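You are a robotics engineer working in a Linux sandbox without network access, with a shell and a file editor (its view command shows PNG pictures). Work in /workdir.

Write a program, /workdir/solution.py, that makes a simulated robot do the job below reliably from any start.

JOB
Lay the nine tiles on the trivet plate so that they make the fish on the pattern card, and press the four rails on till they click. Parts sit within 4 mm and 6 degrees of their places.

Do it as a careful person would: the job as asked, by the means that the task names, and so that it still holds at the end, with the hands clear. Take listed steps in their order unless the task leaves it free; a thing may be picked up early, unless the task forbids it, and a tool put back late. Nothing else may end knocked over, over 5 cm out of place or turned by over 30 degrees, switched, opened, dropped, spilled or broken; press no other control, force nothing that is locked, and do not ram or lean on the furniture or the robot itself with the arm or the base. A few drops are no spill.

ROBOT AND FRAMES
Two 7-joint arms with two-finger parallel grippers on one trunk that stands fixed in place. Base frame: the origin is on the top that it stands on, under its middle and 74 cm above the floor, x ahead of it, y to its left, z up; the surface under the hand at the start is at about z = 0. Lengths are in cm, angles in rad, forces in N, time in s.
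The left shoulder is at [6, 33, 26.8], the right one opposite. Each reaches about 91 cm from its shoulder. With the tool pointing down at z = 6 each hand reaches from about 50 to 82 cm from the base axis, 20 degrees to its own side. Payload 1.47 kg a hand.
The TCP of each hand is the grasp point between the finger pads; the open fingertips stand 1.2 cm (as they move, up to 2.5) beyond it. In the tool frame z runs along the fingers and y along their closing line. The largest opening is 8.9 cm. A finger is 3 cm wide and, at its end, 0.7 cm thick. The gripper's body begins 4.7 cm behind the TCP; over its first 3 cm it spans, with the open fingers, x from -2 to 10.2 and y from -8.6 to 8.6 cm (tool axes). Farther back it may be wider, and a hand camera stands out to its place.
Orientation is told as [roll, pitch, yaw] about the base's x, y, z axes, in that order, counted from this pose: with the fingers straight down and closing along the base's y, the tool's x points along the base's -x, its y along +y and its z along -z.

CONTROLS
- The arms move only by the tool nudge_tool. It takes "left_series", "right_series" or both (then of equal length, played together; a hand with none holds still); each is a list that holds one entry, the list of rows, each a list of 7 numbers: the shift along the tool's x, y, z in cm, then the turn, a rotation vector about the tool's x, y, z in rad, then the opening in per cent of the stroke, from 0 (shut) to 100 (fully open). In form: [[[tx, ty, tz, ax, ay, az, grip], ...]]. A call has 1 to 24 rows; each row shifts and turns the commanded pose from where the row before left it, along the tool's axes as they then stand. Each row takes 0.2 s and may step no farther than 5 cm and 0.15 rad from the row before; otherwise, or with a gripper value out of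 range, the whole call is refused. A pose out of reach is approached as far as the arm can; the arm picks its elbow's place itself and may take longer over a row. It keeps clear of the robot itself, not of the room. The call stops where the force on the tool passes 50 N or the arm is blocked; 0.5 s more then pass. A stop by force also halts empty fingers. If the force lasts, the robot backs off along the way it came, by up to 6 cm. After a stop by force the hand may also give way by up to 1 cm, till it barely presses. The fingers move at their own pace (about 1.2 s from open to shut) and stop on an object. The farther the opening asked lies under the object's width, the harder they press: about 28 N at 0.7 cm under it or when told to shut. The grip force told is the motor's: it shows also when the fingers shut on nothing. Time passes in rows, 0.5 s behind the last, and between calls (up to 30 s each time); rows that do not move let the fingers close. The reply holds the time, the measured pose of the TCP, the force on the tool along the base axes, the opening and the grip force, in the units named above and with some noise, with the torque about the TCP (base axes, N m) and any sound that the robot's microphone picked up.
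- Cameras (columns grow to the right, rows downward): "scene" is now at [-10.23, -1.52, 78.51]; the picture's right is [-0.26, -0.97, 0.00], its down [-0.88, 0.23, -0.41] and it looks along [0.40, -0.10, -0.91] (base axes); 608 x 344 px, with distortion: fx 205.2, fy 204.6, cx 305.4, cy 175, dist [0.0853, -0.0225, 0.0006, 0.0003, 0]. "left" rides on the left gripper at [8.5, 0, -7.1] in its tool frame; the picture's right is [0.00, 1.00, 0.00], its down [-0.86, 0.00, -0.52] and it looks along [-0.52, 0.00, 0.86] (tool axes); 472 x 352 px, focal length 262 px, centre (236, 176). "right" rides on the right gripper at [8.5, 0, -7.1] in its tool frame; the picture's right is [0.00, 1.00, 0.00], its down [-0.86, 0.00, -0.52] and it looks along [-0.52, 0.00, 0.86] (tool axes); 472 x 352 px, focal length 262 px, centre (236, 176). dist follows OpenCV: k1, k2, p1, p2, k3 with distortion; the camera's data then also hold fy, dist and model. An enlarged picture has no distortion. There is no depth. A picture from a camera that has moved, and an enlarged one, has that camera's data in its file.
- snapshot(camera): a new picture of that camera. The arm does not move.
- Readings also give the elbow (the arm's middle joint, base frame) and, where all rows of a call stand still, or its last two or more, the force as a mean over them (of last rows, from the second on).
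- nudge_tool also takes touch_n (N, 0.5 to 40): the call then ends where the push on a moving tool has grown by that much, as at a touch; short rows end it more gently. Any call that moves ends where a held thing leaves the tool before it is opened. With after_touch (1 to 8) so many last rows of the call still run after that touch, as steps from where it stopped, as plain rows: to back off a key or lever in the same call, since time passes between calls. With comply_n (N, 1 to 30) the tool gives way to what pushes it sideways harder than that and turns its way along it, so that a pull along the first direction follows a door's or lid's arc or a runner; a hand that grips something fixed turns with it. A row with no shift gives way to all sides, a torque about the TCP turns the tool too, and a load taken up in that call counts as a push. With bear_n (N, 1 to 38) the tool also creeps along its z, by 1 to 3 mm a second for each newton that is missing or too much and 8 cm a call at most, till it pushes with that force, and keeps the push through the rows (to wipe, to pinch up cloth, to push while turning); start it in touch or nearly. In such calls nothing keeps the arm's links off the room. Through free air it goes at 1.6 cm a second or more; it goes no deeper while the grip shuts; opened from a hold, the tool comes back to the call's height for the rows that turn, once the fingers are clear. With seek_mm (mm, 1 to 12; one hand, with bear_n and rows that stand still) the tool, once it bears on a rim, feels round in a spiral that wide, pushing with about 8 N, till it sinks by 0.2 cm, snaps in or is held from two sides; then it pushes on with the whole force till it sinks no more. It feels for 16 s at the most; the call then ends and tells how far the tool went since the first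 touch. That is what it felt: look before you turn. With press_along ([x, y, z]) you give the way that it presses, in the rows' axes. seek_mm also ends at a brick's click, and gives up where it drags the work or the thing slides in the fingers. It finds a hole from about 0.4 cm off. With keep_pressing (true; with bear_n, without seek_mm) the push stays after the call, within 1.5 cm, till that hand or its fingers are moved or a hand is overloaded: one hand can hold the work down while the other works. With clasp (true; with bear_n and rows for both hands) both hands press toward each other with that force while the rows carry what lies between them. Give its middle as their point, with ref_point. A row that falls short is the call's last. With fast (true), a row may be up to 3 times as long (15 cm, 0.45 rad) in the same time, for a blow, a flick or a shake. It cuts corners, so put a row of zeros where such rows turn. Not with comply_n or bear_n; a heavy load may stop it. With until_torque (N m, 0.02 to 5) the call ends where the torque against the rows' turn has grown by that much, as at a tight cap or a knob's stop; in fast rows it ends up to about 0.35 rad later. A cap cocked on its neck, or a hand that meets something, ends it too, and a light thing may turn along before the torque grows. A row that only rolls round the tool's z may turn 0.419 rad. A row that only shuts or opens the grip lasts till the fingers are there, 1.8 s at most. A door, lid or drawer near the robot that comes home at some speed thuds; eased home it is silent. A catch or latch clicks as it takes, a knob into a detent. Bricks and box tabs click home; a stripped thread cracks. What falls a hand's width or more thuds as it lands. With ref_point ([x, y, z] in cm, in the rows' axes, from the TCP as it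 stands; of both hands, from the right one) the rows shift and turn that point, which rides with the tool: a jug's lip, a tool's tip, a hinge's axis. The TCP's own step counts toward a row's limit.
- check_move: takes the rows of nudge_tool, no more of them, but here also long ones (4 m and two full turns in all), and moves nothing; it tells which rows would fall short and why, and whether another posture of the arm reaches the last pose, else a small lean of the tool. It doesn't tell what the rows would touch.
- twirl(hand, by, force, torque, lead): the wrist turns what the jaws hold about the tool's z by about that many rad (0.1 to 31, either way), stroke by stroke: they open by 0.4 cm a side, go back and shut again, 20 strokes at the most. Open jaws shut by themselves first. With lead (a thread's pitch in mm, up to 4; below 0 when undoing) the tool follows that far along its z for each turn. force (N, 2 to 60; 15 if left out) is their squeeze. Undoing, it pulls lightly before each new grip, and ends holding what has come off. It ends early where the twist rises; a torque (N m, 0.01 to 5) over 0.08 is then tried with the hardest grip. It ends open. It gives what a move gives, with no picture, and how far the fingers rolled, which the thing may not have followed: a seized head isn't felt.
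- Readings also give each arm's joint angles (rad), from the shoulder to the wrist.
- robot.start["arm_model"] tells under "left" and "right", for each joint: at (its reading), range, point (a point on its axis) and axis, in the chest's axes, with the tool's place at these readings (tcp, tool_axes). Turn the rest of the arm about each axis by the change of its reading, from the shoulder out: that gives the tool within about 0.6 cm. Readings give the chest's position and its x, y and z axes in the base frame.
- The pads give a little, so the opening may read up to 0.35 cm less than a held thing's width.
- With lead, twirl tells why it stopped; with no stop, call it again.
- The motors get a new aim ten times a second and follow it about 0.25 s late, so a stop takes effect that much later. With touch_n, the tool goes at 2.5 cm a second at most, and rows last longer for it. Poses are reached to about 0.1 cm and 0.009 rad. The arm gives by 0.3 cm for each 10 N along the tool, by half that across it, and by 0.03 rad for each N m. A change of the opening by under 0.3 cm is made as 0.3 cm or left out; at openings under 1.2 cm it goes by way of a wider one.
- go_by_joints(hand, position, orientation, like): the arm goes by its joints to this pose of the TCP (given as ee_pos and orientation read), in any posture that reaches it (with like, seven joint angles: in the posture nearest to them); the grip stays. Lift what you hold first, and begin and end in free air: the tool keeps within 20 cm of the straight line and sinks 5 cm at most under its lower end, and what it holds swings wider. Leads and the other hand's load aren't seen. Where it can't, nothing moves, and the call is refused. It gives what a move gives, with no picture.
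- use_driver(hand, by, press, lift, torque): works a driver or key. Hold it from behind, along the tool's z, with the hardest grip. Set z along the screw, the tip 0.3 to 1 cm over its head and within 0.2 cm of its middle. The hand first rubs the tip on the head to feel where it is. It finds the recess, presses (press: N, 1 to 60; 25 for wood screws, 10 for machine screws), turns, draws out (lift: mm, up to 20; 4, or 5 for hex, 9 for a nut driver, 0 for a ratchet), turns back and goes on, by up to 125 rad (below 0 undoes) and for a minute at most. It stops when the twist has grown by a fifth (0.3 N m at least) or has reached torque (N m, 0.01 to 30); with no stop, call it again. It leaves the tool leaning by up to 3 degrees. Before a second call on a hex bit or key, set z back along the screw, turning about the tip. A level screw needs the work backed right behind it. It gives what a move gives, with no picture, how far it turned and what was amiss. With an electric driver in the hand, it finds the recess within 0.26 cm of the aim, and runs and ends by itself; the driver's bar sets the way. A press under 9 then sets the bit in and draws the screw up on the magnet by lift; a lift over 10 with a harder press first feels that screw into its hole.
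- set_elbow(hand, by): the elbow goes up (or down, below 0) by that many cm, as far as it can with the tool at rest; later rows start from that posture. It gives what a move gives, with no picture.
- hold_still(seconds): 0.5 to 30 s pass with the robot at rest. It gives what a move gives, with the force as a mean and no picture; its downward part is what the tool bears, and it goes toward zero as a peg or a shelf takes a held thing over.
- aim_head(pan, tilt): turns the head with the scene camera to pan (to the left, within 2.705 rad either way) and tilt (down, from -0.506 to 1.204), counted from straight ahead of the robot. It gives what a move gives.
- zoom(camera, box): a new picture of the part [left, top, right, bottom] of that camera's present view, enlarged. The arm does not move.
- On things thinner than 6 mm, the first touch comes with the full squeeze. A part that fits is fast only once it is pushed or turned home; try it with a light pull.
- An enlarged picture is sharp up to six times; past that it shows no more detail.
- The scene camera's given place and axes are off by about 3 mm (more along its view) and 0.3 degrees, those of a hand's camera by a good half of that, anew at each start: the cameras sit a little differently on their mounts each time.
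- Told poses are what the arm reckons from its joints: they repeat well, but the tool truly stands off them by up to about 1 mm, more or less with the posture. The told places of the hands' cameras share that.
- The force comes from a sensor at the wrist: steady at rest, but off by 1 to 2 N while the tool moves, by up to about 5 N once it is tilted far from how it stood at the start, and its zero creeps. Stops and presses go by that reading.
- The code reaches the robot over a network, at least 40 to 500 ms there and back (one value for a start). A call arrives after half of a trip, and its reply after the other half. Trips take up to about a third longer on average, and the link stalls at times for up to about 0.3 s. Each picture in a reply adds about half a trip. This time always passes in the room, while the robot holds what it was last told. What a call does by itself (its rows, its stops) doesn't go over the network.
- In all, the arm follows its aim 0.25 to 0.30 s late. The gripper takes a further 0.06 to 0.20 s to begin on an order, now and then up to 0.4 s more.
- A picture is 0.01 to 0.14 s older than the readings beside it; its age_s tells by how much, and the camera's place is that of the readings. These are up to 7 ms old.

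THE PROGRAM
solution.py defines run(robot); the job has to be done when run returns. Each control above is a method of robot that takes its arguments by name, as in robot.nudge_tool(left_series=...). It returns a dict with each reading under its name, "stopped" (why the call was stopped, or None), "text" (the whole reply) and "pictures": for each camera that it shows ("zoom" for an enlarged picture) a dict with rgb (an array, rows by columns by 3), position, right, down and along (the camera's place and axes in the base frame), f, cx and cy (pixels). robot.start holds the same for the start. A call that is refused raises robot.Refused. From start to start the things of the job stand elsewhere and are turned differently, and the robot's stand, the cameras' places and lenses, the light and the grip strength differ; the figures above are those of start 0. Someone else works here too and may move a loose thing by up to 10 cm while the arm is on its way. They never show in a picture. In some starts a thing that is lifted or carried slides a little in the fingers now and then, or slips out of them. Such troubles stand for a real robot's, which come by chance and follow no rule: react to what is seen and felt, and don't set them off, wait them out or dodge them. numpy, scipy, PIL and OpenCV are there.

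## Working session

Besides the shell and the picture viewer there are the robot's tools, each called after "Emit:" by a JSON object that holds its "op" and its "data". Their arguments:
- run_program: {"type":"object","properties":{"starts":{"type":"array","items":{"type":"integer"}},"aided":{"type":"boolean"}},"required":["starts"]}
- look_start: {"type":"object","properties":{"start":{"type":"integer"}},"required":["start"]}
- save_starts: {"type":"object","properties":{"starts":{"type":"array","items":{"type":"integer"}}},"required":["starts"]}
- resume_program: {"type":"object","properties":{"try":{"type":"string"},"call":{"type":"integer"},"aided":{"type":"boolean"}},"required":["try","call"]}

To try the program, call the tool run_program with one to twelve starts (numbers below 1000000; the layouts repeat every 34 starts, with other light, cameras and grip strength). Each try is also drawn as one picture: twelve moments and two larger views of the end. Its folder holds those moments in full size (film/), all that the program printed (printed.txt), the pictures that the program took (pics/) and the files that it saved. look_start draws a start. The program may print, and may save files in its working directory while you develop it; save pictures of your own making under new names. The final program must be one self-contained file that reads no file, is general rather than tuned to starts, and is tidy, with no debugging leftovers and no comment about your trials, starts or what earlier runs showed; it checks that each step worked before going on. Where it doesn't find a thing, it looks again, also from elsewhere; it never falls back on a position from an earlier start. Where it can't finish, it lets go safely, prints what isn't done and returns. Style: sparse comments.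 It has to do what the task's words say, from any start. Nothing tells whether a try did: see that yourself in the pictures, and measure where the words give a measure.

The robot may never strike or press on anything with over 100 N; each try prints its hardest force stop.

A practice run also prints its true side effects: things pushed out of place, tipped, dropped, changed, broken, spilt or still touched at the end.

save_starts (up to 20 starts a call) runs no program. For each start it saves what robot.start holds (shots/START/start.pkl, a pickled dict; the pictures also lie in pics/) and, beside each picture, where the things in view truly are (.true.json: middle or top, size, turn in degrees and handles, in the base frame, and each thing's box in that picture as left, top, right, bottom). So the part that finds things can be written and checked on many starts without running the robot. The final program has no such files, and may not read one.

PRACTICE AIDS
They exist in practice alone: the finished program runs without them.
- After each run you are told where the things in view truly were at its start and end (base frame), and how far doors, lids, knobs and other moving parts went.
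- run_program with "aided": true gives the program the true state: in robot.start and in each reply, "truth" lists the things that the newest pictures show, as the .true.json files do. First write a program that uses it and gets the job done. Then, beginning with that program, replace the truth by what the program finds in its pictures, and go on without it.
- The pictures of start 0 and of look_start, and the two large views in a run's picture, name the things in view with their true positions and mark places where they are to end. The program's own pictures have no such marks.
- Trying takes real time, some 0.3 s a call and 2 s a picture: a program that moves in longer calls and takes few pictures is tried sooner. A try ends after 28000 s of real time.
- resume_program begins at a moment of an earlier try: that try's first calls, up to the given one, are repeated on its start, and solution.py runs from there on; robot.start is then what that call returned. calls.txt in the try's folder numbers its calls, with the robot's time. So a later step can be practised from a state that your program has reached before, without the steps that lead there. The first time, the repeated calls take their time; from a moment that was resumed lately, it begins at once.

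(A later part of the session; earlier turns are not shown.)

```bash
cd /workdir; ls; wc -l src/*.py; cat src/10_motion.py
```

```text
dev
pics
runs
shots
solution.py
src
start0
tmp
  257 src/10_motion.py
  463 src/20_vision.py
  165 src/30_rig.py
  134 src/40_plan.py
  232 src/50_bench.py
  221 src/60_job.py
 1472 total
"""Lays the nine tiles on the trivet plate after the pattern card and presses the four rails on."""
import itertools
from collections import namedtuple

import cv2
import numpy as np
from scipy import ndimage
from scipy.optimize import least_squares
from scipy.spatial import ConvexHull
from scipy.spatial.transform import Rotation

HANDS = ("left", "right")
DOWN = np.diag([-1.0, 1.0, -1.0])
UP = np.array([0.0, 0.0, 1.0])
STROKE = 8.89
CAMERA_AT = np.array([8.5, 0.0, -7.1])
CAMERA_TILT = 0.543

# Balls over the links: which frame, along the link, along the joint's axis, radius.
LINK_BALLS = [(0, -7, 0, 5.2), (0, 0, 1.5, 5.8), (1, 0, 7.5, 5.6), (1, 6, 7.5, 5.4), (1, 13, 7, 5.2), (1, 14, 1, 5.2),
              (1, 19, 0, 5.2), (1, 25, 0, 5.4), (2, 0, -1.5, 5.6), (4, 0, -8.0, 5.2), (3, -31, -7.5, 5.2),
              (3, -26, -4, 5.4), (3, -20, 0, 4.8), (3, -14, 0, 4.6), (5, -8, 3, 5.0), (5, 0, 5.5, 4.8),
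              (5, 0, -1, 5.2), (6, 0, 0, 5.0)]
LINK_RADII = np.array([b[3] for b in LINK_BALLS])

CARD_LEAN = np.radians(30)
CARD_FOOT, CARD_HALF, CARD_TOP, CARD_BACK = -9.9, 21.0, 27.0, 10.0
CARD_PICTURE, CARD_SCALE = (-7.5, 14.0), 1.15
BORDER = 7.06
PATTERN_SCALE, PATTERN_HALF = 25, 195
SQUARE = np.array([(-1, -1), (1, -1), (1, 1), (-1, 1)], float)
TABLE_LOW, TABLE_HIGH = (-25, -85), (95, 85)

LEVEL, ANYHOW = [0, 1, 5], [0, 1, 2, 3, 4, 5]

THICKNESS, TILE_SIDE, PITCH = 1.2, 5.0, 5.1
CELLS = np.array([(x, y) for y in (1, 0, -1) for x in (-1, 0, 1)], float)
PLATE_HALF, PLATE_TOP, PIN_LINE = 9.8, 0.9, 8.75
RAIL_WIDTH, HOLE_RADIUS = 2.1, 0.35
RAIL_HALF, RAIL_HOLES = (7.65, 9.8), (5.05, 6.05)


def wrap(a):
    return (a + np.pi) % (2 * np.pi) - np.pi


def unit(a):
    return np.array([np.cos(a), np.sin(a)])


def turn2(a):
    return np.array([[np.cos(a), -np.sin(a)], [np.sin(a), np.cos(a)]])


def turn3(a):
    return Rotation.from_rotvec([0, 0, a]).as_matrix()


def compose(a, b):
    """Planar pose b, given in the frame a, in the frame that a is given in."""
    return np.r_[a[:2] + turn2(a[2]) @ np.asarray(b[:2]), wrap(a[2] + b[2])]


def relative(a, b):
    return np.r_[turn2(-a[2]) @ (np.asarray(b[:2]) - a[:2]), wrap(b[2] - a[2])]


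def tool_axes(yaw, pitch=0.0):
    """Tool axes for a yaw about the vertical and a pitch about the closing line."""
    yaw, pitch = np.broadcast_arrays(yaw, pitch)
    angles = np.stack([pitch.ravel(), yaw.ravel()], 1)
    return (Rotation.from_euler("yz", angles).as_matrix() @ DOWN).reshape(yaw.shape + (3, 3))


def tip_length(opening):
    """How far the fingertips stand beyond the TCP."""
    return float(np.interp(opening, [0, 0.8, 2.1, 3.6, 5.0, 6.2, 7.6, 8.9],
                           [2.44, 2.48, 2.51, 2.45, 2.27, 2.05, 1.69, 1.19]))


def box_distance(d):
    return np.linalg.norm(np.maximum(d, 0), axis=-1) + np.minimum(d.max(-1), 0)


def segment_distance(points, a, b):
    ab = b - a
    t = np.clip((points - a) @ ab / max(ab @ ab, 1e-9), 0, 1)
    return np.linalg.norm(points - a - t[..., None] * ab, axis=-1)


def gripper_balls(opening):
    """Balls (x, y, z, radius) in the tool frame that cover the gripper and its camera."""
    knuckle = np.interp(opening, [0, 2.7, 5.5, 8.9], [5.2, 6.5, 7.6, 8.7])
    knuckle_z = np.interp(opening, [0, 2.7, 5.5, 8.9], [-4.0, -4.6, -5.4, -6.9])
    tip = tip_length(opening)
    balls = [(9.4, 0, -8.1, 2.3), (6.2, 0, -10.5, 1.0), (-4.2, 0, -9.0, 1.9), (-4.2, 0, -10.8, 1.9),
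             (0, 0, -16.5, 4.1), (0, 0, -19.5, 4.3), (0, 0, -24.0, 4.8), (0, 0, -27.0, 4.8), (0, -4.2, -16.7, 1.5)]
    for s in (-1, 1):
        balls += [(0, s * (knuckle - 0.9), knuckle_z, 1.2), (0, s * (opening / 2 + 1.0), tip - 4.0, 1.7),
                  (0, s * (opening / 2 + 0.5), tip - 1.4, 1.5), (0, s * 2.0, -9.0, 3.3), (0, s * 1.3, -13.0, 3.8)]
        balls += [(x, s * y, -5.9, 1.4) for x in (-1.5, 1.5) for y in (1.3, 3.8)]
    return np.array(balls, float)


class Arm:
    """Kinematics of one arm, for many postures at once."""

    def __init__(self, start, hand):
        model = start["arm_model"][hand]
        chest, origin = np.array(start["chest axes"]).T, np.array(start["chest position"])
        self.zero = np.array(model["at"])
        self.low, self.high = np.array(model["range"]).T
        self.points = np.array(model["point"]) @ chest.T + origin
        axes = np.array(model["axis"]) @ chest.T
        self.axes = axes / np.linalg.norm(axes, axis=1)[:, None]
        self.cross = np.array([np.cross(np.eye(3), a) for a in self.axes])
        self.tcp = chest @ model["tcp"] + origin
        self.tool = Rotation.from_matrix(chest @ np.array(model["tool_axes"]).T).as_matrix()
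        self.base = self.points[0, :2]
        self.sense = np.sign(self.axes[0, 2])

    def forward(self, q):
        q = np.atleast_2d(q)
        d = (q - self.zero)[..., None, None]
        steps = np.eye(3) + np.sin(d) * self.cross + (1 - np.cos(d)) * (self.cross @ self.cross)
        R, t = np.tile(np.eye(3), (len(q), 1, 1)), np.zeros((len(q), 3))
        points, axes = np.empty((2, len(q), 7, 3))
        for i in range(7):
            points[:, i], axes[:, i] = R @ self.points[i] + t, R @ self.axes[i]
            R = R @ steps[:, i]
            t = points[:, i] - R @ self.points[i]
        return R @ self.tcp + t, R @ self.tool, points, axes

    def inverse(self, q, p, R, rounds):
        """Least joint motion from q toward the poses; also tells which were reached."""
        for k in range(rounds + 1):
            at, axes_now, points, axes = self.forward(q)
            turn = Rotation.from_matrix(R @ axes_now.transpose(0, 2, 1)).as_rotvec()
            error = np.concatenate([(p - at) / 30, turn], 1)
            if k == rounds or np.abs(error).max() < 5e-4:
                return q, np.abs(error).max(1) < 4e-3
            J = np.concatenate([np.cross(axes, at[:, None] - points) / 30, axes], 2)
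            JJ = J.transpose(0, 2, 1) @ J + 5e-4 * np.eye(6)
            dq = (J @ np.linalg.solve(JJ, error[..., None]))[..., 0]
            dq *= np.minimum(1, 0.5 / (np.abs(dq).max(1, keepdims=True) + 1e-9))
            q = np.clip(q + dq, self.low + 0.03, self.high - 0.03)

    def postures(self, p, R):
        """Distinct postures that reach a pose."""
        offset = p[:2] - self.base
        azimuth = self.sense * np.arctan2(offset[1], offset[0])
        lean = np.interp(np.linalg.norm(offset), [25, 45, 75], [-0.4, 0.2, 1.0])
        seeds = [(azimuth, lean, 0, 2.0, 0, 1.0, 0)]
        seeds += [(azimuth + s * u, side, -s * u, 2.0, 0, 1.0, 0) for s in (-1, 1)
                  for u, side in ((0.4, lean), (0.8, lean), (0.5, 0.6), (1.0, 0.5), (1.0, 1.0), (1.5, 0.4), (1.5, 0.9))]
        q = np.array(seeds, float)
        q[:, 0] = np.clip(wrap(q[:, 0]), -3, 3)
        twist = self.forward(q)[1].transpose(0, 2, 1) @ R
        roll = np.arctan2(twist[:, 1, 0] - twist[:, 0, 1], twist[:, 0, 0] + twist[:, 1, 1])
        q[:, 6] = roll * np.sign(self.axes[6] @ self.tool[:, 2])
        other = q[np.abs(q[:, 6]) > 2.0] * [1, 1, 1, 1, 1, 1, -1]
        q, reached = self.inverse(np.vstack([q, other]), p, R, 25)
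        found = []
        for one in q[reached]:
            if all(np.abs(one - f).max() > 0.2 for f in found):
                found.append(one)
        return np.array(found).reshape(-1, 7)

    def strain(self, q):
        """Grows toward the joints' ends, with a swung elbow and with a stretched arm."""
        margin = np.minimum(q - self.low, self.high - q)
        return (8 * np.maximum(0.3 - margin, 0).sum(-1) + 0.8 * np.abs(q[..., 4])
                + 0.15 * np.abs(q[..., 2]) + 4 * np.maximum(0.9 - q[..., 3], 0))

    def balls(self, q):
        """Centres of the balls that cover the links (radii in LINK_BALLS), and the tool's pose."""
        p, R, points, axes = self.forward(q)
        upper = self.sense * axes[:, 2]
        fore = self.sense * axes[:, 4]
        frames = ((points[:, 0], np.broadcast_to(UP, p.shape), axes[:, 1]), (points[:, 0], upper, axes[:, 1]),
                  (points[:, 3], upper, axes[:, 3]), (points[:, 4], fore, axes[:, 3]),
                  (points[:, 3], fore, axes[:, 3]), (points[:, 4], fore, axes[:, 5]),
                  (p - 24.7 * R[:, :, 2], -R[:, :, 2], axes[:, 5]))
        centres = [frames[k][0] + along * frames[k][1] + self.sense * side * frames[k][2]
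                   for k, along, side, _ in LINK_BALLS]
        return np.stack(centres, 1), p, R


class Room:
    """What the arms have to keep clear of: the card, the wall behind it, the camera post and each other."""

    def __init__(self, start):
        self.arms = {h: Arm(start, h) for h in HANDS}
        self.joints = {h: np.array(start[h + "_joint angles"]) for h in HANDS}
        self.card = None

    def card_distance(self, points):
        local = (points[..., :2] - self.card[:2]) @ turn2(self.card[2])
        front = (CARD_FOOT - local[..., 1]) * np.cos(CARD_LEAN) + points[..., 2] * np.sin(CARD_LEAN)
        face = np.maximum(front, points[..., 2] - CARD_TOP)
        card = box_distance(np.stack([face, np.abs(local[..., 0]) - CARD_HALF], -1))
        wall = CARD_BACK - 0.08 * np.abs(local[..., 0]) - local[..., 1]
        return np.minimum(card, wall)

    @staticmethod
    def post_distance(points):
        foot = box_distance(np.stack([np.linalg.norm(points[..., :2], axis=-1) - 5.0, points[..., 2] - 4.2], -1))
        bracket = box_distance(np.abs(points - [-3.1, 0, 8.9]) - [10.8, 2.7, 1.2])
        neck = segment_distance(points, np.array([0, 0, 5.0]), np.array([0, 0, 6.0])) - 3.5
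        pole = segment_distance(points, np.array([0, 0, 10.0]), np.array([-16.0, 0, 72])) - 2.2
        head = np.linalg.norm(points - [-14, 0, 78], axis=-1) - 10
        return np.minimum.reduce([foot, bracket, neck, pole, head])

    def fixed_distance(self, points):
        columns = [segment_distance(points, np.r_[arm.base, 0], np.r_[arm.base, 20]) - 6.2 for arm in self.arms.values()]
        return np.minimum.reduce([self.card_distance(points), self.post_distance(points), *columns])

    def body_balls(self, hand, q, opening):
        links, p, R = self.arms[hand].balls(q)
        balls = gripper_balls(opening)
        tool = p[:, None] + balls[:, :3] @ R.transpose(0, 2, 1)
        return np.concatenate([links, tool], 1), np.r_[LINK_RADII, balls[:, 3]]

    def clearance(self, hand, q, opening, others=None):
        """Free space round the arm in each posture: to the room, and to the robot itself."""
        points, radii = self.body_balls(hand, q, opening)
        links, upper = len(LINK_RADII), 8
        room = (points[:, :links + 1, 2] - radii[:links + 1] - 1).min(1)
        if self.card is not None:
            slack = np.where(np.arange(len(radii)) < links, 1.5, 0)
            room = np.minimum(room, (self.card_distance(points) - radii - slack).min(1))
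        body = self.post_distance(points)
        for h, arm in self.arms.items():
            column = segment_distance(points, np.r_[arm.base, 0], np.r_[arm.base, 20]) - 4.8
            if h == hand:
                column[:, :upper] = np.inf
                gaps = np.linalg.norm(points[:, links - 4:, None] - points[:, None, :upper], axis=-1)
                column[:, links - 4:] = np.minimum(column[:, links - 4:], (gaps - LINK_RADII[:upper]).min(-1))
            else:
                centres, sizes = self.body_balls(h, (others or self.joints)[h], STROKE)
                squares = (points ** 2).sum(-1)[..., None] + (centres[0] ** 2).sum(-1) - 2 * points @ centres[0].T
                column = np.minimum(column, (np.sqrt(np.maximum(squares, 0)) - sizes).min(-1))
            body = np.minimum(body, column)
        return room, (body - radii).min(1)

    def resting_posture(self, hand):
        """Upper arm upright with its bulge away from the work, hand held high on a side that the wall leaves free."""
        arm = self.arms[hand]
        side = np.sign(arm.base[1])
        first, azimuth = (g.ravel() for g in np.meshgrid(np.linspace(-2.8, 2.8, 29), side * np.arange(1.0, 2.7, 0.2)))
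        q = np.tile([0, 0, 0, 0.9, 0, np.pi - 0.9, 1.5], (len(first), 1))
        q[:, 0], q[:, 2] = first, wrap(arm.sense * azimuth - first)
        points, radii = self.body_balls(hand, q, STROKE)
        wall = (self.card_distance(points) - radii).min(1)
        bulge = (points[:, 3, :2] - arm.base) @ unit(-side * 0.9)
        cost = np.maximum(10 - wall, 0) + np.abs(azimuth) + np.maximum(bulge, -5) + 0.5 * np.abs(q[:, [0, 2]]).sum(1)
        return q[np.where(np.abs(q[:, 2]) < 2.8, cost, np.inf).argmin()]
```

```bash
cd /workdir; cat src/20_vision.py
```

```text
class View:
    """A picture with its camera; `mount` corrects a hand camera's place, in the tool's axes."""

    def __init__(self, picture, tool=None, opening=None, mount=None):
        self.rgb = np.asarray(picture["rgb"], np.float32)
        self.told = (np.array(picture["position"], float),
                     Rotation.from_matrix([picture["right"], picture["down"], picture["along"]]).as_matrix())
        self.position, self.axes = self.told
        self.f = picture["f"]
        self.centre = np.array([picture["cx"], picture["cy"]]) - 0.5
        self.tool = tool
        soft = cv2.GaussianBlur(self.rgb, (0, 0), 0.6) + 4
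        self.blue = np.log(soft[..., 2] / soft[..., 0])
        self.red = soft[..., 0]
        self.light = soft.mean(2)
        self.cool = 1.55 * soft[..., 2] - soft[..., 0]
        self.open = np.ones(self.red.shape, np.float32)
        self.open[:2] = self.open[-2:] = self.open[:, :2] = self.open[:, -2:] = 0
        if tool is not None:
            self.remount(mount)
            self.hide_fingers(opening)

    def remount(self, mount):
        R = self.tool[1]
        self.position = self.told[0] + R @ mount[:3]
        self.axes = self.told[1] @ Rotation.from_rotvec(-R @ mount[3:]).as_matrix()

    def hide(self, corners):
        outline = cv2.convexHull(np.clip(self.project(corners), -5000, 5000).astype(np.int32))
        cv2.fillConvexPoly(self.open, outline, 0)

    def hide_fingers(self, opening):
        p, R = self.tool
        tip, inner = tip_length(opening), opening / 2 - 0.15
        for s in (-1, 1):
            for x, y, z in (((-1.7, 1.7), (inner, inner + 1.0), (tip + 0.15, tip - 1.2)),
                            ((-1.7, 1.7), (inner, inner + 1.6), (tip - 0.9, tip - 4.0)),
                            ((-1.8, 1.8), (inner - 0.2, inner + 2.6), (tip - 3.3, -4.7))):
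                self.hide(p + np.array(list(itertools.product(x, s * np.array(y), z))) @ R.T)

    def project(self, points):
        local = (points - self.position) @ self.axes.T
        return self.f * local[..., :2] / np.maximum(local[..., 2:], 1e-2) + self.centre

    def on_level(self, pixels, z):
        flat = (np.asarray(pixels, float) - self.centre) / self.f
        rays = np.concatenate([flat, np.ones_like(flat[..., :1])], -1) @ self.axes
        return self.position + rays * ((z - self.position[2]) / np.minimum(rays[..., 2], -1e-3))[..., None]

    def sample(self, image, points):
        return pick_pixels(image, self.project(points))

    def sees(self, points):
        return self.sample(self.open, points) > 0.99

    def pixel_size(self, point):
        ray = point - self.position
        return abs(ray @ self.axes[2]) / self.f

    def plan_view(self, z, scale, centre, half):
        """Pixels that show a square of the level z from above, and the places they stand for."""
        steps = np.arange(-int(half * scale), int(half * scale) + 1) / scale
        places = np.stack(np.meshgrid(centre[0] + steps, centre[1] + steps), -1)
        return np.clip(self.project(at_height(places, z)), -99, 9999).astype(np.float32), places

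    def footprint(self):
        """Middle and half size of a square of the table that holds what the picture shows."""
        h, w = self.red.shape
        corners = np.clip(self.on_level([(0, 0), (w, 0), (0, h), (w, h)], 0)[:, :2], TABLE_LOW, TABLE_HIGH)
        return (corners.min(0) + corners.max(0)) / 2, np.ptp(corners, axis=0).max() / 2


def at_height(places, z):
    places = np.asarray(places, float)
    return np.concatenate([places, np.broadcast_to(z, places.shape[:-1])[..., None]], -1)


def placed(pose, points):
    """Points of a thing (x, y and height) in the base frame, for its planar pose."""
    return points @ turn3(pose[2]).T + [pose[0], pose[1], 0]


def flat_pose(centre, axes):
    return np.r_[centre[:2], np.arctan2(axes[1, 0], axes[0, 0])]


def displaced(centre, axes, free, x):
    """A frame moved along and turned about its own axes; `free` tells which of those six x holds."""
    full = np.zeros(6)
    full[free] = x
    return centre + axes @ full[:3], axes @ Rotation.from_rotvec(full[3:] / 2.5).as_matrix()


def pick_pixels(image, pixels):
    return ndimage.map_coordinates(image, [pixels[..., 1], pixels[..., 0]], order=1)


def remap(image, pixels):
    return cv2.remap(image, pixels, None, cv2.INTER_LINEAR)


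def find_edges(view, image, points, normals, reach, least):
    """Where the image rises most steeply along each normal: pixels, their directions and which were found."""
    pixels = view.project(points)
    ways = view.project(points + 0.01 * normals) - pixels
    along = view.project(points + 0.01 * np.cross(normals, UP)) - pixels
    across = along[:, ::-1] * [1, -1] / (np.linalg.norm(along, axis=1, keepdims=True) + 1e-9)
    across *= np.sign((across * ways).sum(1, keepdims=True))
    span = np.maximum(reach * np.abs((across * ways).sum(1)) / 0.01, 2.0)
    half = int(min(np.percentile(span, 90), 40) * 2) + 3
    steps = np.arange(-half, half + 1) / 2
    line = pixels[:, None] + steps[:, None] * across[:, None]
    side = across[:, None, ::-1] * [1, -1]
    profile = sum(pick_pixels(image, line + k * side) for k in (-1, 0, 1)) / 3
    slope = ndimage.gaussian_filter1d(profile, 1.6, axis=1, order=1, mode="nearest") * 2
    usable = ndimage.minimum_filter1d(pick_pixels(view.open, line), 9, axis=1) > 0.99
    peaks = (slope[:, 1:-1] >= slope[:, :-2]) & (slope[:, 1:-1] > slope[:, 2:])
    peaks &= usable[:, 1:-1] & (np.abs(steps[1:-1]) <= span[:, None])
    k = (slope[:, 1:-1] * peaks).argmax(1) + 1
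    rows = np.arange(len(k))
    a, b, c = slope[rows, k - 1], slope[rows, k], slope[rows, k + 1]
    offset = steps[k] + 0.25 * (a - c) / np.minimum(a - 2 * b + c, -1e-9)
    return pixels + offset[:, None] * across, across, peaks[rows, k - 1] & (b > least)


def edge_misfit(view, points, found):
    pixels, across, good = found
    return ((view.project(points[good]) - pixels[good]) * across[good]).sum(1)


def box_outline(view, pose, half, heights, spacing):
    """Points and normals of an upright box's outline against what lies round it, in the box's own frame."""
    eye = relative(pose, np.r_[view.position[:2], 0])
    points, normals = [], []
    for axis, sign in itertools.product((0, 1), (-1, 1)):
        run = half[1 - axis] - 0.3
        side = np.zeros((max(int(2 * run / spacing), 5), 3))
        side[:, axis], side[:, 1 - axis] = sign * half[axis], np.linspace(-run, run, len(side))
        side[:, 2] = heights[0] if sign * eye[axis] > half[axis] else heights[1]
        points.append(side)
        normals.append(np.tile(sign * np.eye(3)[axis], (len(side), 1)))
    return np.vstack(points), np.vstack(normals)


def card_point(card, x, up):
    """A point of the card's face, from its picture's middle, in the sizes of the real trivet."""
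    slope = CARD_PICTURE[1] + CARD_SCALE * np.asarray(up, float)
    local = np.stack(np.broadcast_arrays(CARD_PICTURE[0] + CARD_SCALE * np.asarray(x, float),
                                         CARD_FOOT + slope * np.sin(CARD_LEAN), slope * np.cos(CARD_LEAN)), -1)
    return placed(card, local)


def find_card(view):
    """The card's pose and the corners of its blue picture in the view, or None."""
    level = max(0.35, 0.5 * np.percentile(view.blue, 99.5))
    gap = 2 * int(view.f / 250) + 3
    mask = cv2.morphologyEx((view.blue > level).astype(np.uint8), cv2.MORPH_CLOSE, np.ones((gap, gap), np.uint8))
    model = card_point(np.zeros(3), *(1.5 * PITCH * SQUARE).T)
    best = None
    for contour in cv2.findContours(mask, cv2.RETR_EXTERNAL, cv2.CHAIN_APPROX_SIMPLE)[0]:
        hull = cv2.convexHull(contour)
        if cv2.contourArea(hull) < (10 * view.f / 100) ** 2 or len(hull) < 4:
            continue
        quad = cv2.approxPolyN(hull.astype(np.float32), 4).reshape(4, 2)
        for order, k in itertools.product((1, -1), range(4)):
            corners = np.roll(quad[::order], k, 0)
            seen = view.on_level(corners, model[:, 2])[:, :2]
            a, b = (model[:, :2] - model[:, :2].mean(0)) @ [1, 1j], (seen - seen.mean(0)) @ [1, 1j]
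            yaw = np.angle(b @ a.conj())
            if np.abs(a * np.exp(1j * yaw) - b).max() > 5:
                continue
            fit = least_squares(lambda x: (view.project(placed(x, model)) - corners).ravel(),
                                np.r_[seen.mean(0) - turn2(yaw) @ model[:, :2].mean(0), yaw])
            error = np.abs(fit.fun).max() * view.pixel_size(np.r_[seen.mean(0), 12])
            if error < 2.5 and (best is None or error < best[0]):
                best = error, fit.x, corners
    return best and best[1:]


def read_pattern(view, corners):
    """The card's picture seen square on: 0 for the glaze, 1 for the scratched lines. None if it isn't whole."""
    def mapped(H, places):
        return cv2.perspectiveTransform(places.reshape(1, -1, 2), H).reshape(places.shape)

    H = cv2.getPerspectiveTransform(np.float32(1.5 * PITCH * SQUARE), np.float32(corners))
    run = np.linspace(-6.5, 6.5, 40)
    for reach in (0.4, 0.25, 0.25):
        steps = np.linspace(-reach, reach, 41)
        lines = []
        for k in range(4):
            side = np.stack(np.broadcast_arrays(run[:, None], -BORDER + steps), -1) @ turn2(k * np.pi / 2).T
            profile = pick_pixels(view.red, mapped(H, side))
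            weight = np.maximum(profile - (profile.min(1) + profile.max(1))[:, None] / 2, 0) + 1e-6
            ridge = (side * weight[..., None]).sum(1) / weight.sum(1)[:, None]
            dx, dy, x, y = cv2.fitLine(np.float32(ridge), cv2.DIST_L1, 0, 1e-3, 1e-3).ravel()
            if np.percentile(np.abs((ridge - [x, y]) @ [-dy, dx]), 85) > 0.08 and reach < 0.3:
                return None
            lines.append(np.cross([x, y, 1], [x + dx, y + dy, 1]))
        meets = np.array([np.cross(lines[k - 1], lines[k]) for k in range(4)], float)
        H = cv2.getPerspectiveTransform(np.float32(BORDER * SQUARE), np.float32(mapped(H, meets[:, :2] / meets[:, 2:])))
    steps = np.arange(-PATTERN_HALF, PATTERN_HALF + 1) / PATTERN_SCALE
    pixels = mapped(H, np.stack(np.meshgrid(steps, steps), -1)).astype(np.float32)
    red = cv2.remap(view.rgb[..., 0], pixels, None, cv2.INTER_CUBIC)
    low, high = np.percentile(red, [25, 90])
    return np.clip((red - low) / (high - low), -0.1, 1.2)


class TileFinder:
    """Finds and tells the tiles by the nine fields of the card's picture."""
    SCALE, ANGLES = 5, np.radians(np.arange(0, 360, 10))

    def __init__(self, pattern):
        steps = np.arange(-2.36 * PATTERN_SCALE, 2.36 * PATTERN_SCALE + 1) / PATTERN_SCALE
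        self.inner = np.stack(np.meshgrid(steps, steps), -1)
        self.faces = [pick_pixels(pattern, (self.inner + PITCH * cell) * PATTERN_SCALE + PATTERN_HALF) for cell in CELLS]
        self.radius = int(3.4 * self.SCALE)
        steps = np.arange(-self.radius, self.radius + 1) / self.SCALE
        window = np.stack(np.meshgrid(steps, steps), -1).reshape(-1, 2)
        local = np.array([window @ turn2(a) for a in self.ANGLES])
        self.masks = (np.abs(local).max(-1) < 2.3).astype(np.float32)
        shapes = np.array([pick_pixels(self.blurred(k, 0.17), (local + 2.36) * PATTERN_SCALE) for k in range(9)])
        shapes = (shapes - ((shapes * self.masks).sum(-1) / self.masks.sum(-1))[..., None]) * self.masks
        self.shapes = (shapes / np.linalg.norm(shapes, axis=-1, keepdims=True)).astype(np.float32)

    def blurred(self, tile, sigma):
        return ndimage.gaussian_filter(self.faces[tile], sigma * PATTERN_SCALE, mode="nearest")

    def guesses(self, view, place, z, reach):
        """The best coarse pose near a place for each tile, best first."""
        pixels, places = view.plan_view(z, self.SCALE, place, reach + self.radius / self.SCALE)
        blur = np.sqrt(max((0.17 / view.pixel_size(np.r_[place, z])) ** 2 - 1, 0.1))
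        tone = remap(cv2.GaussianBlur(100 * np.exp(-np.maximum(view.blue, -0.3)), (0, 0), blur), pixels)
        size = 2 * self.radius + 1
        patches = np.lib.stride_tricks.sliding_window_view(tone, (size, size)).reshape(-1, size * size)
        spread = patches ** 2 @ self.masks.T - (patches @ self.masks.T) ** 2 / self.masks.sum(1)
        scores = (patches @ self.shapes.reshape(-1, size * size).T).reshape(len(patches), 9, -1)
        scores /= np.sqrt(np.maximum(spread, 0) + 25 * self.masks.sum(1))[:, None]
        middles = places[self.radius:-self.radius, self.radius:-self.radius].reshape(-1, 2)
        found = []
        for tile in range(9):
            i, a = np.unravel_index(scores[:, tile].argmax(), scores[:, tile].shape)
            found.append((scores[i, tile, a], tile, np.r_[middles[i], wrap(self.ANGLES[a])]))
        return sorted(found, key=lambda g: -g[0])

    def fit(self, view, tile, centre, axes, free, blurs=(0.2, 0.0)):
        """Fits a tile's face, moving the `free` ones of x, y, z and the turns about them. Gives centre, axes, match."""
        pixel = view.pixel_size(centre)
        flat = self.inner[::2, ::2].reshape(-1, 2)
        match = 0.0
        for blur in blurs:
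            sigma = max(blur, 0.06, pixel)
            face = self.blurred(tile, np.sqrt(sigma ** 2 - 0.05 ** 2))[::2, ::2].ravel()
            image = cv2.GaussianBlur(view.red, (0, 0), np.sqrt(max((sigma / pixel) ** 2 - 1, 0.05)))
            keep = view.sees(centre + flat @ axes[:, :2].T) & (np.abs(flat).max(1) < 2.5 - min(2 * sigma, 0.3))
            if keep.mean() < 0.4:
                return centre, axes, 0.0
            shading = np.c_[np.ones(len(flat)), flat, flat ** 2, flat.prod(1)]
            basis = np.linalg.qr(np.c_[shading, face[:, None] * shading[:, :3]][keep])[0]

            def seen(x):
                c, R = displaced(centre, axes, free, x)
                return view.sample(image, c + flat[keep] @ R[:, :2].T)

            def unshaded(values):
                return values - basis[:, :6] @ (basis[:, :6].T @ values)

            def misfit(x):
                detail = unshaded(seen(x))
                return (detail - basis @ (basis.T @ detail)) / (detail.std() + 0.01)

            x = descend(misfit, np.zeros(len(free)), 0.01, 0.3)
            a, b = unshaded(np.log(seen(x) + 20)), unshaded(np.log(face[keep] + 0.45))
            match = a @ b / (np.sqrt((a @ a) * (b @ b)) + 1e-6) if a.std() > 0.02 else 0.0
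            centre, axes = displaced(centre, axes, free, x)
        return centre, axes, match

    def near(self, view, place, reach):
        """The tile that lies near a place, as (tile, centre, axes, match), or None."""
        fits = [(tile, *self.fit(view, tile, np.r_[pose[:2], THICKNESS], turn3(pose[2]), LEVEL))
                for score, tile, pose in self.guesses(view, place, THICKNESS, reach)[:3] if score > 0.5]
        if fits and max(f[3] for f in fits) < 0.93:
            raised = [(tile, *self.fit(view, tile, centre, axes, ANYHOW, (0.3, 0.15, 0.0)))
                      for tile, centre, axes, match in fits if match > 0.3]
            fits += [f for f in raised if 0.9 < f[1][2] < 4.5 and f[2][2, 2] > 0.8 and f[3] > 0.9]
        return max((f for f in fits if f[3] > 0.88), key=lambda f: f[3], default=None)

    def all(self, view):
        pixels, places = view.plan_view(THICKNESS, 4, *view.footprint())
        mask = ((remap(view.blue, pixels) > 0.3) & (remap(view.open, pixels) > 0.99)).astype(np.uint8)
        labels, _ = ndimage.label(cv2.morphologyEx(mask, cv2.MORPH_CLOSE, np.ones((5, 5), np.uint8)))
        found = []
        for k, box in enumerate(ndimage.find_objects(labels), 1):
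            spots = places[box][labels[box] == k]
            if len(spots) < 5 or np.ptp(spots, axis=0).max() > 15:
                continue
            for _ in range(3):
                for _, centre, axes, _ in found:
                    middle = view.on_level(view.project(centre), THICKNESS)[:2]
                    spots = spots[np.abs((spots - middle) @ axes[:2, :2]).max(1) > 3.2]
                if len(spots) < 5:
                    break
                hit = self.near(view, spots.mean(0), 3.4)
                if hit is None or any(hit[0] == f[0] for f in found):
                    break
                found.append(hit)
        return found


def descend(misfit, x, probe, stride, rounds=12):
    """Gauss-Newton with a bounded step."""
    for _ in range(rounds):
        r = misfit(x)
        J = np.array([(misfit(x + d) - misfit(x - d)) / (2 * probe) for d in probe * np.eye(len(x))]).T
        step = np.linalg.lstsq(J.T @ J + 1e-6 * np.eye(len(x)), -J.T @ r, rcond=None)[0]
        x = x + step * min(1, stride / (np.abs(step).max() + 1e-12))
        if np.abs(step).max() < 0.001:
            break
    return x


def hole_rims(kind):
    """Points round a rail's two holes, in its own frame with the top at zero, and their normals."""
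    normals = at_height(unit(np.linspace(0, 2 * np.pi, 16, endpoint=False)).T, 0)
    points = [HOLE_RADIUS * normals + [s * RAIL_HOLES[kind], 0, 0] for s in (-1, 1)]
    return np.vstack(points), np.vstack([normals, normals])


def fit_rail(view, kind, centre, axes, free, reach=0.5):
    """Fits a rail's top by its outline and holes, as TileFinder.fit does a tile's. Gives centre, axes, match."""
    rims, rim_normals = hole_rims(kind)
    for span in (reach, 0.2, 0.12):
        outline, normals = box_outline(view, flat_pose(centre, axes), (RAIL_HALF[kind], RAIL_WIDTH / 2), (-THICKNESS, 0), 0.5)
        sides = find_edges(view, view.cool, centre + outline @ axes.T, normals @ axes.T, span, 2.5)
        holes = find_edges(view, view.red, centre + rims @ axes.T, rim_normals @ axes.T, min(span, 0.3), 4)
        if holes[2].sum() < 8:
            return centre, axes, 0.0

        def misfit(x):
            c, R = displaced(centre, axes, free, x)
            return np.r_[0.3 * edge_misfit(view, c + outline @ R.T, sides), edge_misfit(view, c + rims @ R.T, holes), x]

        x = least_squares(misfit, np.zeros(len(free)), loss="cauchy", f_scale=0.5).x
        centre, axes = displaced(centre, axes, free, x)
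    close = np.abs(edge_misfit(view, centre + rims @ axes.T, holes)) < max(0.8, 0.06 / view.pixel_size(centre))
    return centre, axes, close.sum() / len(rims)


def find_rails(view, top=THICKNESS):
    """Rails at about a height, as (kind, centre, axes), told by their two holes in a strip of darker wood."""
    scale = 7
    pixels, places = view.plan_view(top, scale, *view.footprint())
    blur = max(0.08 / view.pixel_size(np.r_[view.footprint()[0], top]), 0.3)
    light = np.log(remap(cv2.GaussianBlur(view.light, (0, 0), blur), pixels) + 1)
    xx, xy, yy = (ndimage.gaussian_filter(light, 0.25 * scale, order=o) for o in ((0, 2), (1, 1), (2, 0)))
    pits = (0.25 * scale) ** 2 * (xx + yy - np.hypot(xx - yy, 2 * xy)) / 2
    brown = cv2.blur(remap(view.blue, pixels), (9, 9)) < -0.5
    peaks = (pits > 0.08) & (pits == ndimage.maximum_filter(pits, 9)) & brown & (remap(view.open, pixels) > 0.99)
    spots = places[peaks][np.argsort(-pits[peaks])][:40]
    found, used = [], set()
    for j, i in ((j, i) for j in range(len(spots)) for i in range(j)):
        along = spots[j] - spots[i]
        kind = int(np.linalg.norm(along) / 2 > np.mean(RAIL_HOLES))
        if abs(np.linalg.norm(along) / 2 - RAIL_HOLES[kind]) > 0.3 or used & {i, j}:
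            continue
        pose = np.r_[spots[i] + along / 2, np.arctan2(along[1], along[0])]
        run = np.linspace(-1, 1, 25) * (RAIL_HALF[kind] - 0.5)
        strips = placed(pose, np.stack(np.broadcast_arrays(run, np.array([[0.55], [-0.55], [2.1], [-2.1]]), top), -1))
        seen, blue = view.sees(strips), view.sample(view.blue, strips)
        if seen.all(0).sum() < 10:
            continue
        blue = blue[:, seen.all(0)]
        wood = np.median(blue[:2])
        if np.percentile(np.abs(blue[:2] - wood), 85) < 0.17 and np.percentile(blue[2:].max(0), 20) > wood + 0.25:
            centre, axes, match = fit_rail(view, kind, np.r_[pose[:2], top], turn3(pose[2]), LEVEL)
            if match > 0.4:
                found.append((kind, centre, axes))
                used |= {i, j}
    return found


def plate_edges(view, pose, reach):
    points, normals = box_outline(view, pose, (PLATE_HALF, PLATE_HALF), (0, PLATE_TOP), 0.3)
    keep = (np.abs(points[:, 0]) > 2.9) | (points[:, 1] < 0)
    points, normals = points[keep], normals[keep]
    world, ways = placed(pose, points), normals @ turn3(pose[2]).T
    found = find_edges(view, np.sqrt(view.red), world, ways, reach, 0.4)
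    inside, outside = (pick_pixels(view.blue, found[0] + k * found[1]) for k in (-4, 4))
    return points, normals, (*found[:2], found[2] & (outside < inside - 0.12) & (inside > -0.35))


def fit_plate(view, pose, reach=0.6):
    """Fits the plate's outline. Gives the pose and how many points bear it out along its x and y."""
    start = pose
    for span in (reach, min(reach, 0.4), 0.15):
        points, normals, found = plate_edges(view, pose, span)
        if found[2].sum() < 12:
            return start, np.zeros(2)
        weight = np.where(points[found[2], 2] > 0, 1, 0.5)

        def misfit(x):
            return np.r_[weight * edge_misfit(view, placed(x, points), found), 0.3 * (x - start) * [1, 1, 10]]

        pose = least_squares(misfit, pose, loss="cauchy", f_scale=0.7 + 3 * span, x_scale=[1, 1, 0.1]).x
    close = np.abs(edge_misfit(view, placed(pose, points), found)) < 1.0
    return pose, np.abs(normals[found[2]][close, :2]).sum(0)


def fit_mount(views, poses):
    """How a hand's camera sits on its mount, from its views of the plate. Gives that and the plate's pose."""
    spread = np.r_[0.2, 0.2, 0.25, [0.004] * 3]
    edges = [plate_edges(view, pose, 0.3) for view, pose in zip(views, poses)]

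    def misfit(x):
        errors = [x[:6] / spread, x[9:] / 0.04]
        for view, (points, _, found), slack in zip(views, edges, x[9:].reshape(-1, 3)):
            view.remount(x[:6])
            pixels = edge_misfit(view, placed(x[6:9], points) + slack, found)
            errors.append(0.5 * np.tanh(pixels) * np.where(points[found[2], 2] > 0, 1, 0.4))
        return np.concatenate(errors)

    x = least_squares(misfit, np.r_[np.zeros(6), poses[-1], np.zeros(3 * len(views))], x_scale="jac").x
    return x[:6], x[6:9]


def find_plate(view):
    """The plate as (pose, whether its tab was made out), or None."""
    scale = 2
    pixels, places = view.plan_view(PLATE_TOP, scale, *view.footprint())
    seen = remap(view.open, pixels) > 0.99
    blue, light = remap(view.blue, pixels), remap(view.light, pixels)
    wood = seen & (blue < -0.2) & (blue > -0.85)
    if wood.sum() < 200:
        return None
    bright, tone = np.median(light[wood]), np.median(blue[wood])
    wood = seen & (np.abs(blue - tone) < 0.15) & (light > 0.55 * bright)
    dark = seen & (blue > tone + 0.2) & (blue < tone + 0.75) & (light < 0.62 * bright)
    cover = (dark | (seen & (blue > 0.5))).astype(np.float32) - wood
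    steps = np.arange(-17 * scale, 17 * scale + 1) / scale
    window = np.stack(np.meshgrid(steps, steps), -1)
    best = (0,)
    for yaw in np.radians(np.arange(0, 90, 4)):
        extent = np.abs(window @ turn2(yaw)).max(-1)
        inside, ring = (extent < PLATE_HALF) & (extent > 6.5), (extent > PLATE_HALF + 0.3) & (extent < PLATE_HALF + 2)
        within = cv2.filter2D(cover, -1, np.float32(inside / inside.sum()), borderType=cv2.BORDER_CONSTANT)
        around = cv2.filter2D(np.float32(wood) - dark, -1, np.float32(ring / ring.sum()), borderType=cv2.BORDER_CONSTANT)
        score = np.maximum(within, 0) * np.maximum(around, 0)
        best = max(best, (score.max(), yaw, tuple(places.reshape(-1, 2)[score.argmax()])))
    if best[0] < 0.2:
        return None
    pose, support = fit_plate(view, np.r_[best[2], best[1]], 1.2)
    if support.min() < 12:
        return None
    tab = np.array([(x, PLATE_HALF + y, PLATE_TOP) for x in (-1.5, -1.2, 1.2, 1.5) for y in (1.3, 2.0, 2.7)])
    evidence = []
    for k in range(4):
        spots = (placed(pose + [0, 0, k * np.pi / 2], tab)[:, :2] - places[0, 0]) * scale
        evidence.append(pick_pixels(np.float32(dark) - wood, spots).mean())
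    order = np.argsort(evidence)[::-1]
    pose[2] = wrap(pose[2] + order[0] * np.pi / 2)
    return pose, evidence[order[1]] < -0.3 and evidence[order[0]] > evidence[order[1]] + 0.5 or (
        evidence[order[0]] > 0.7 and evidence[order[1]] < 0.2)
```

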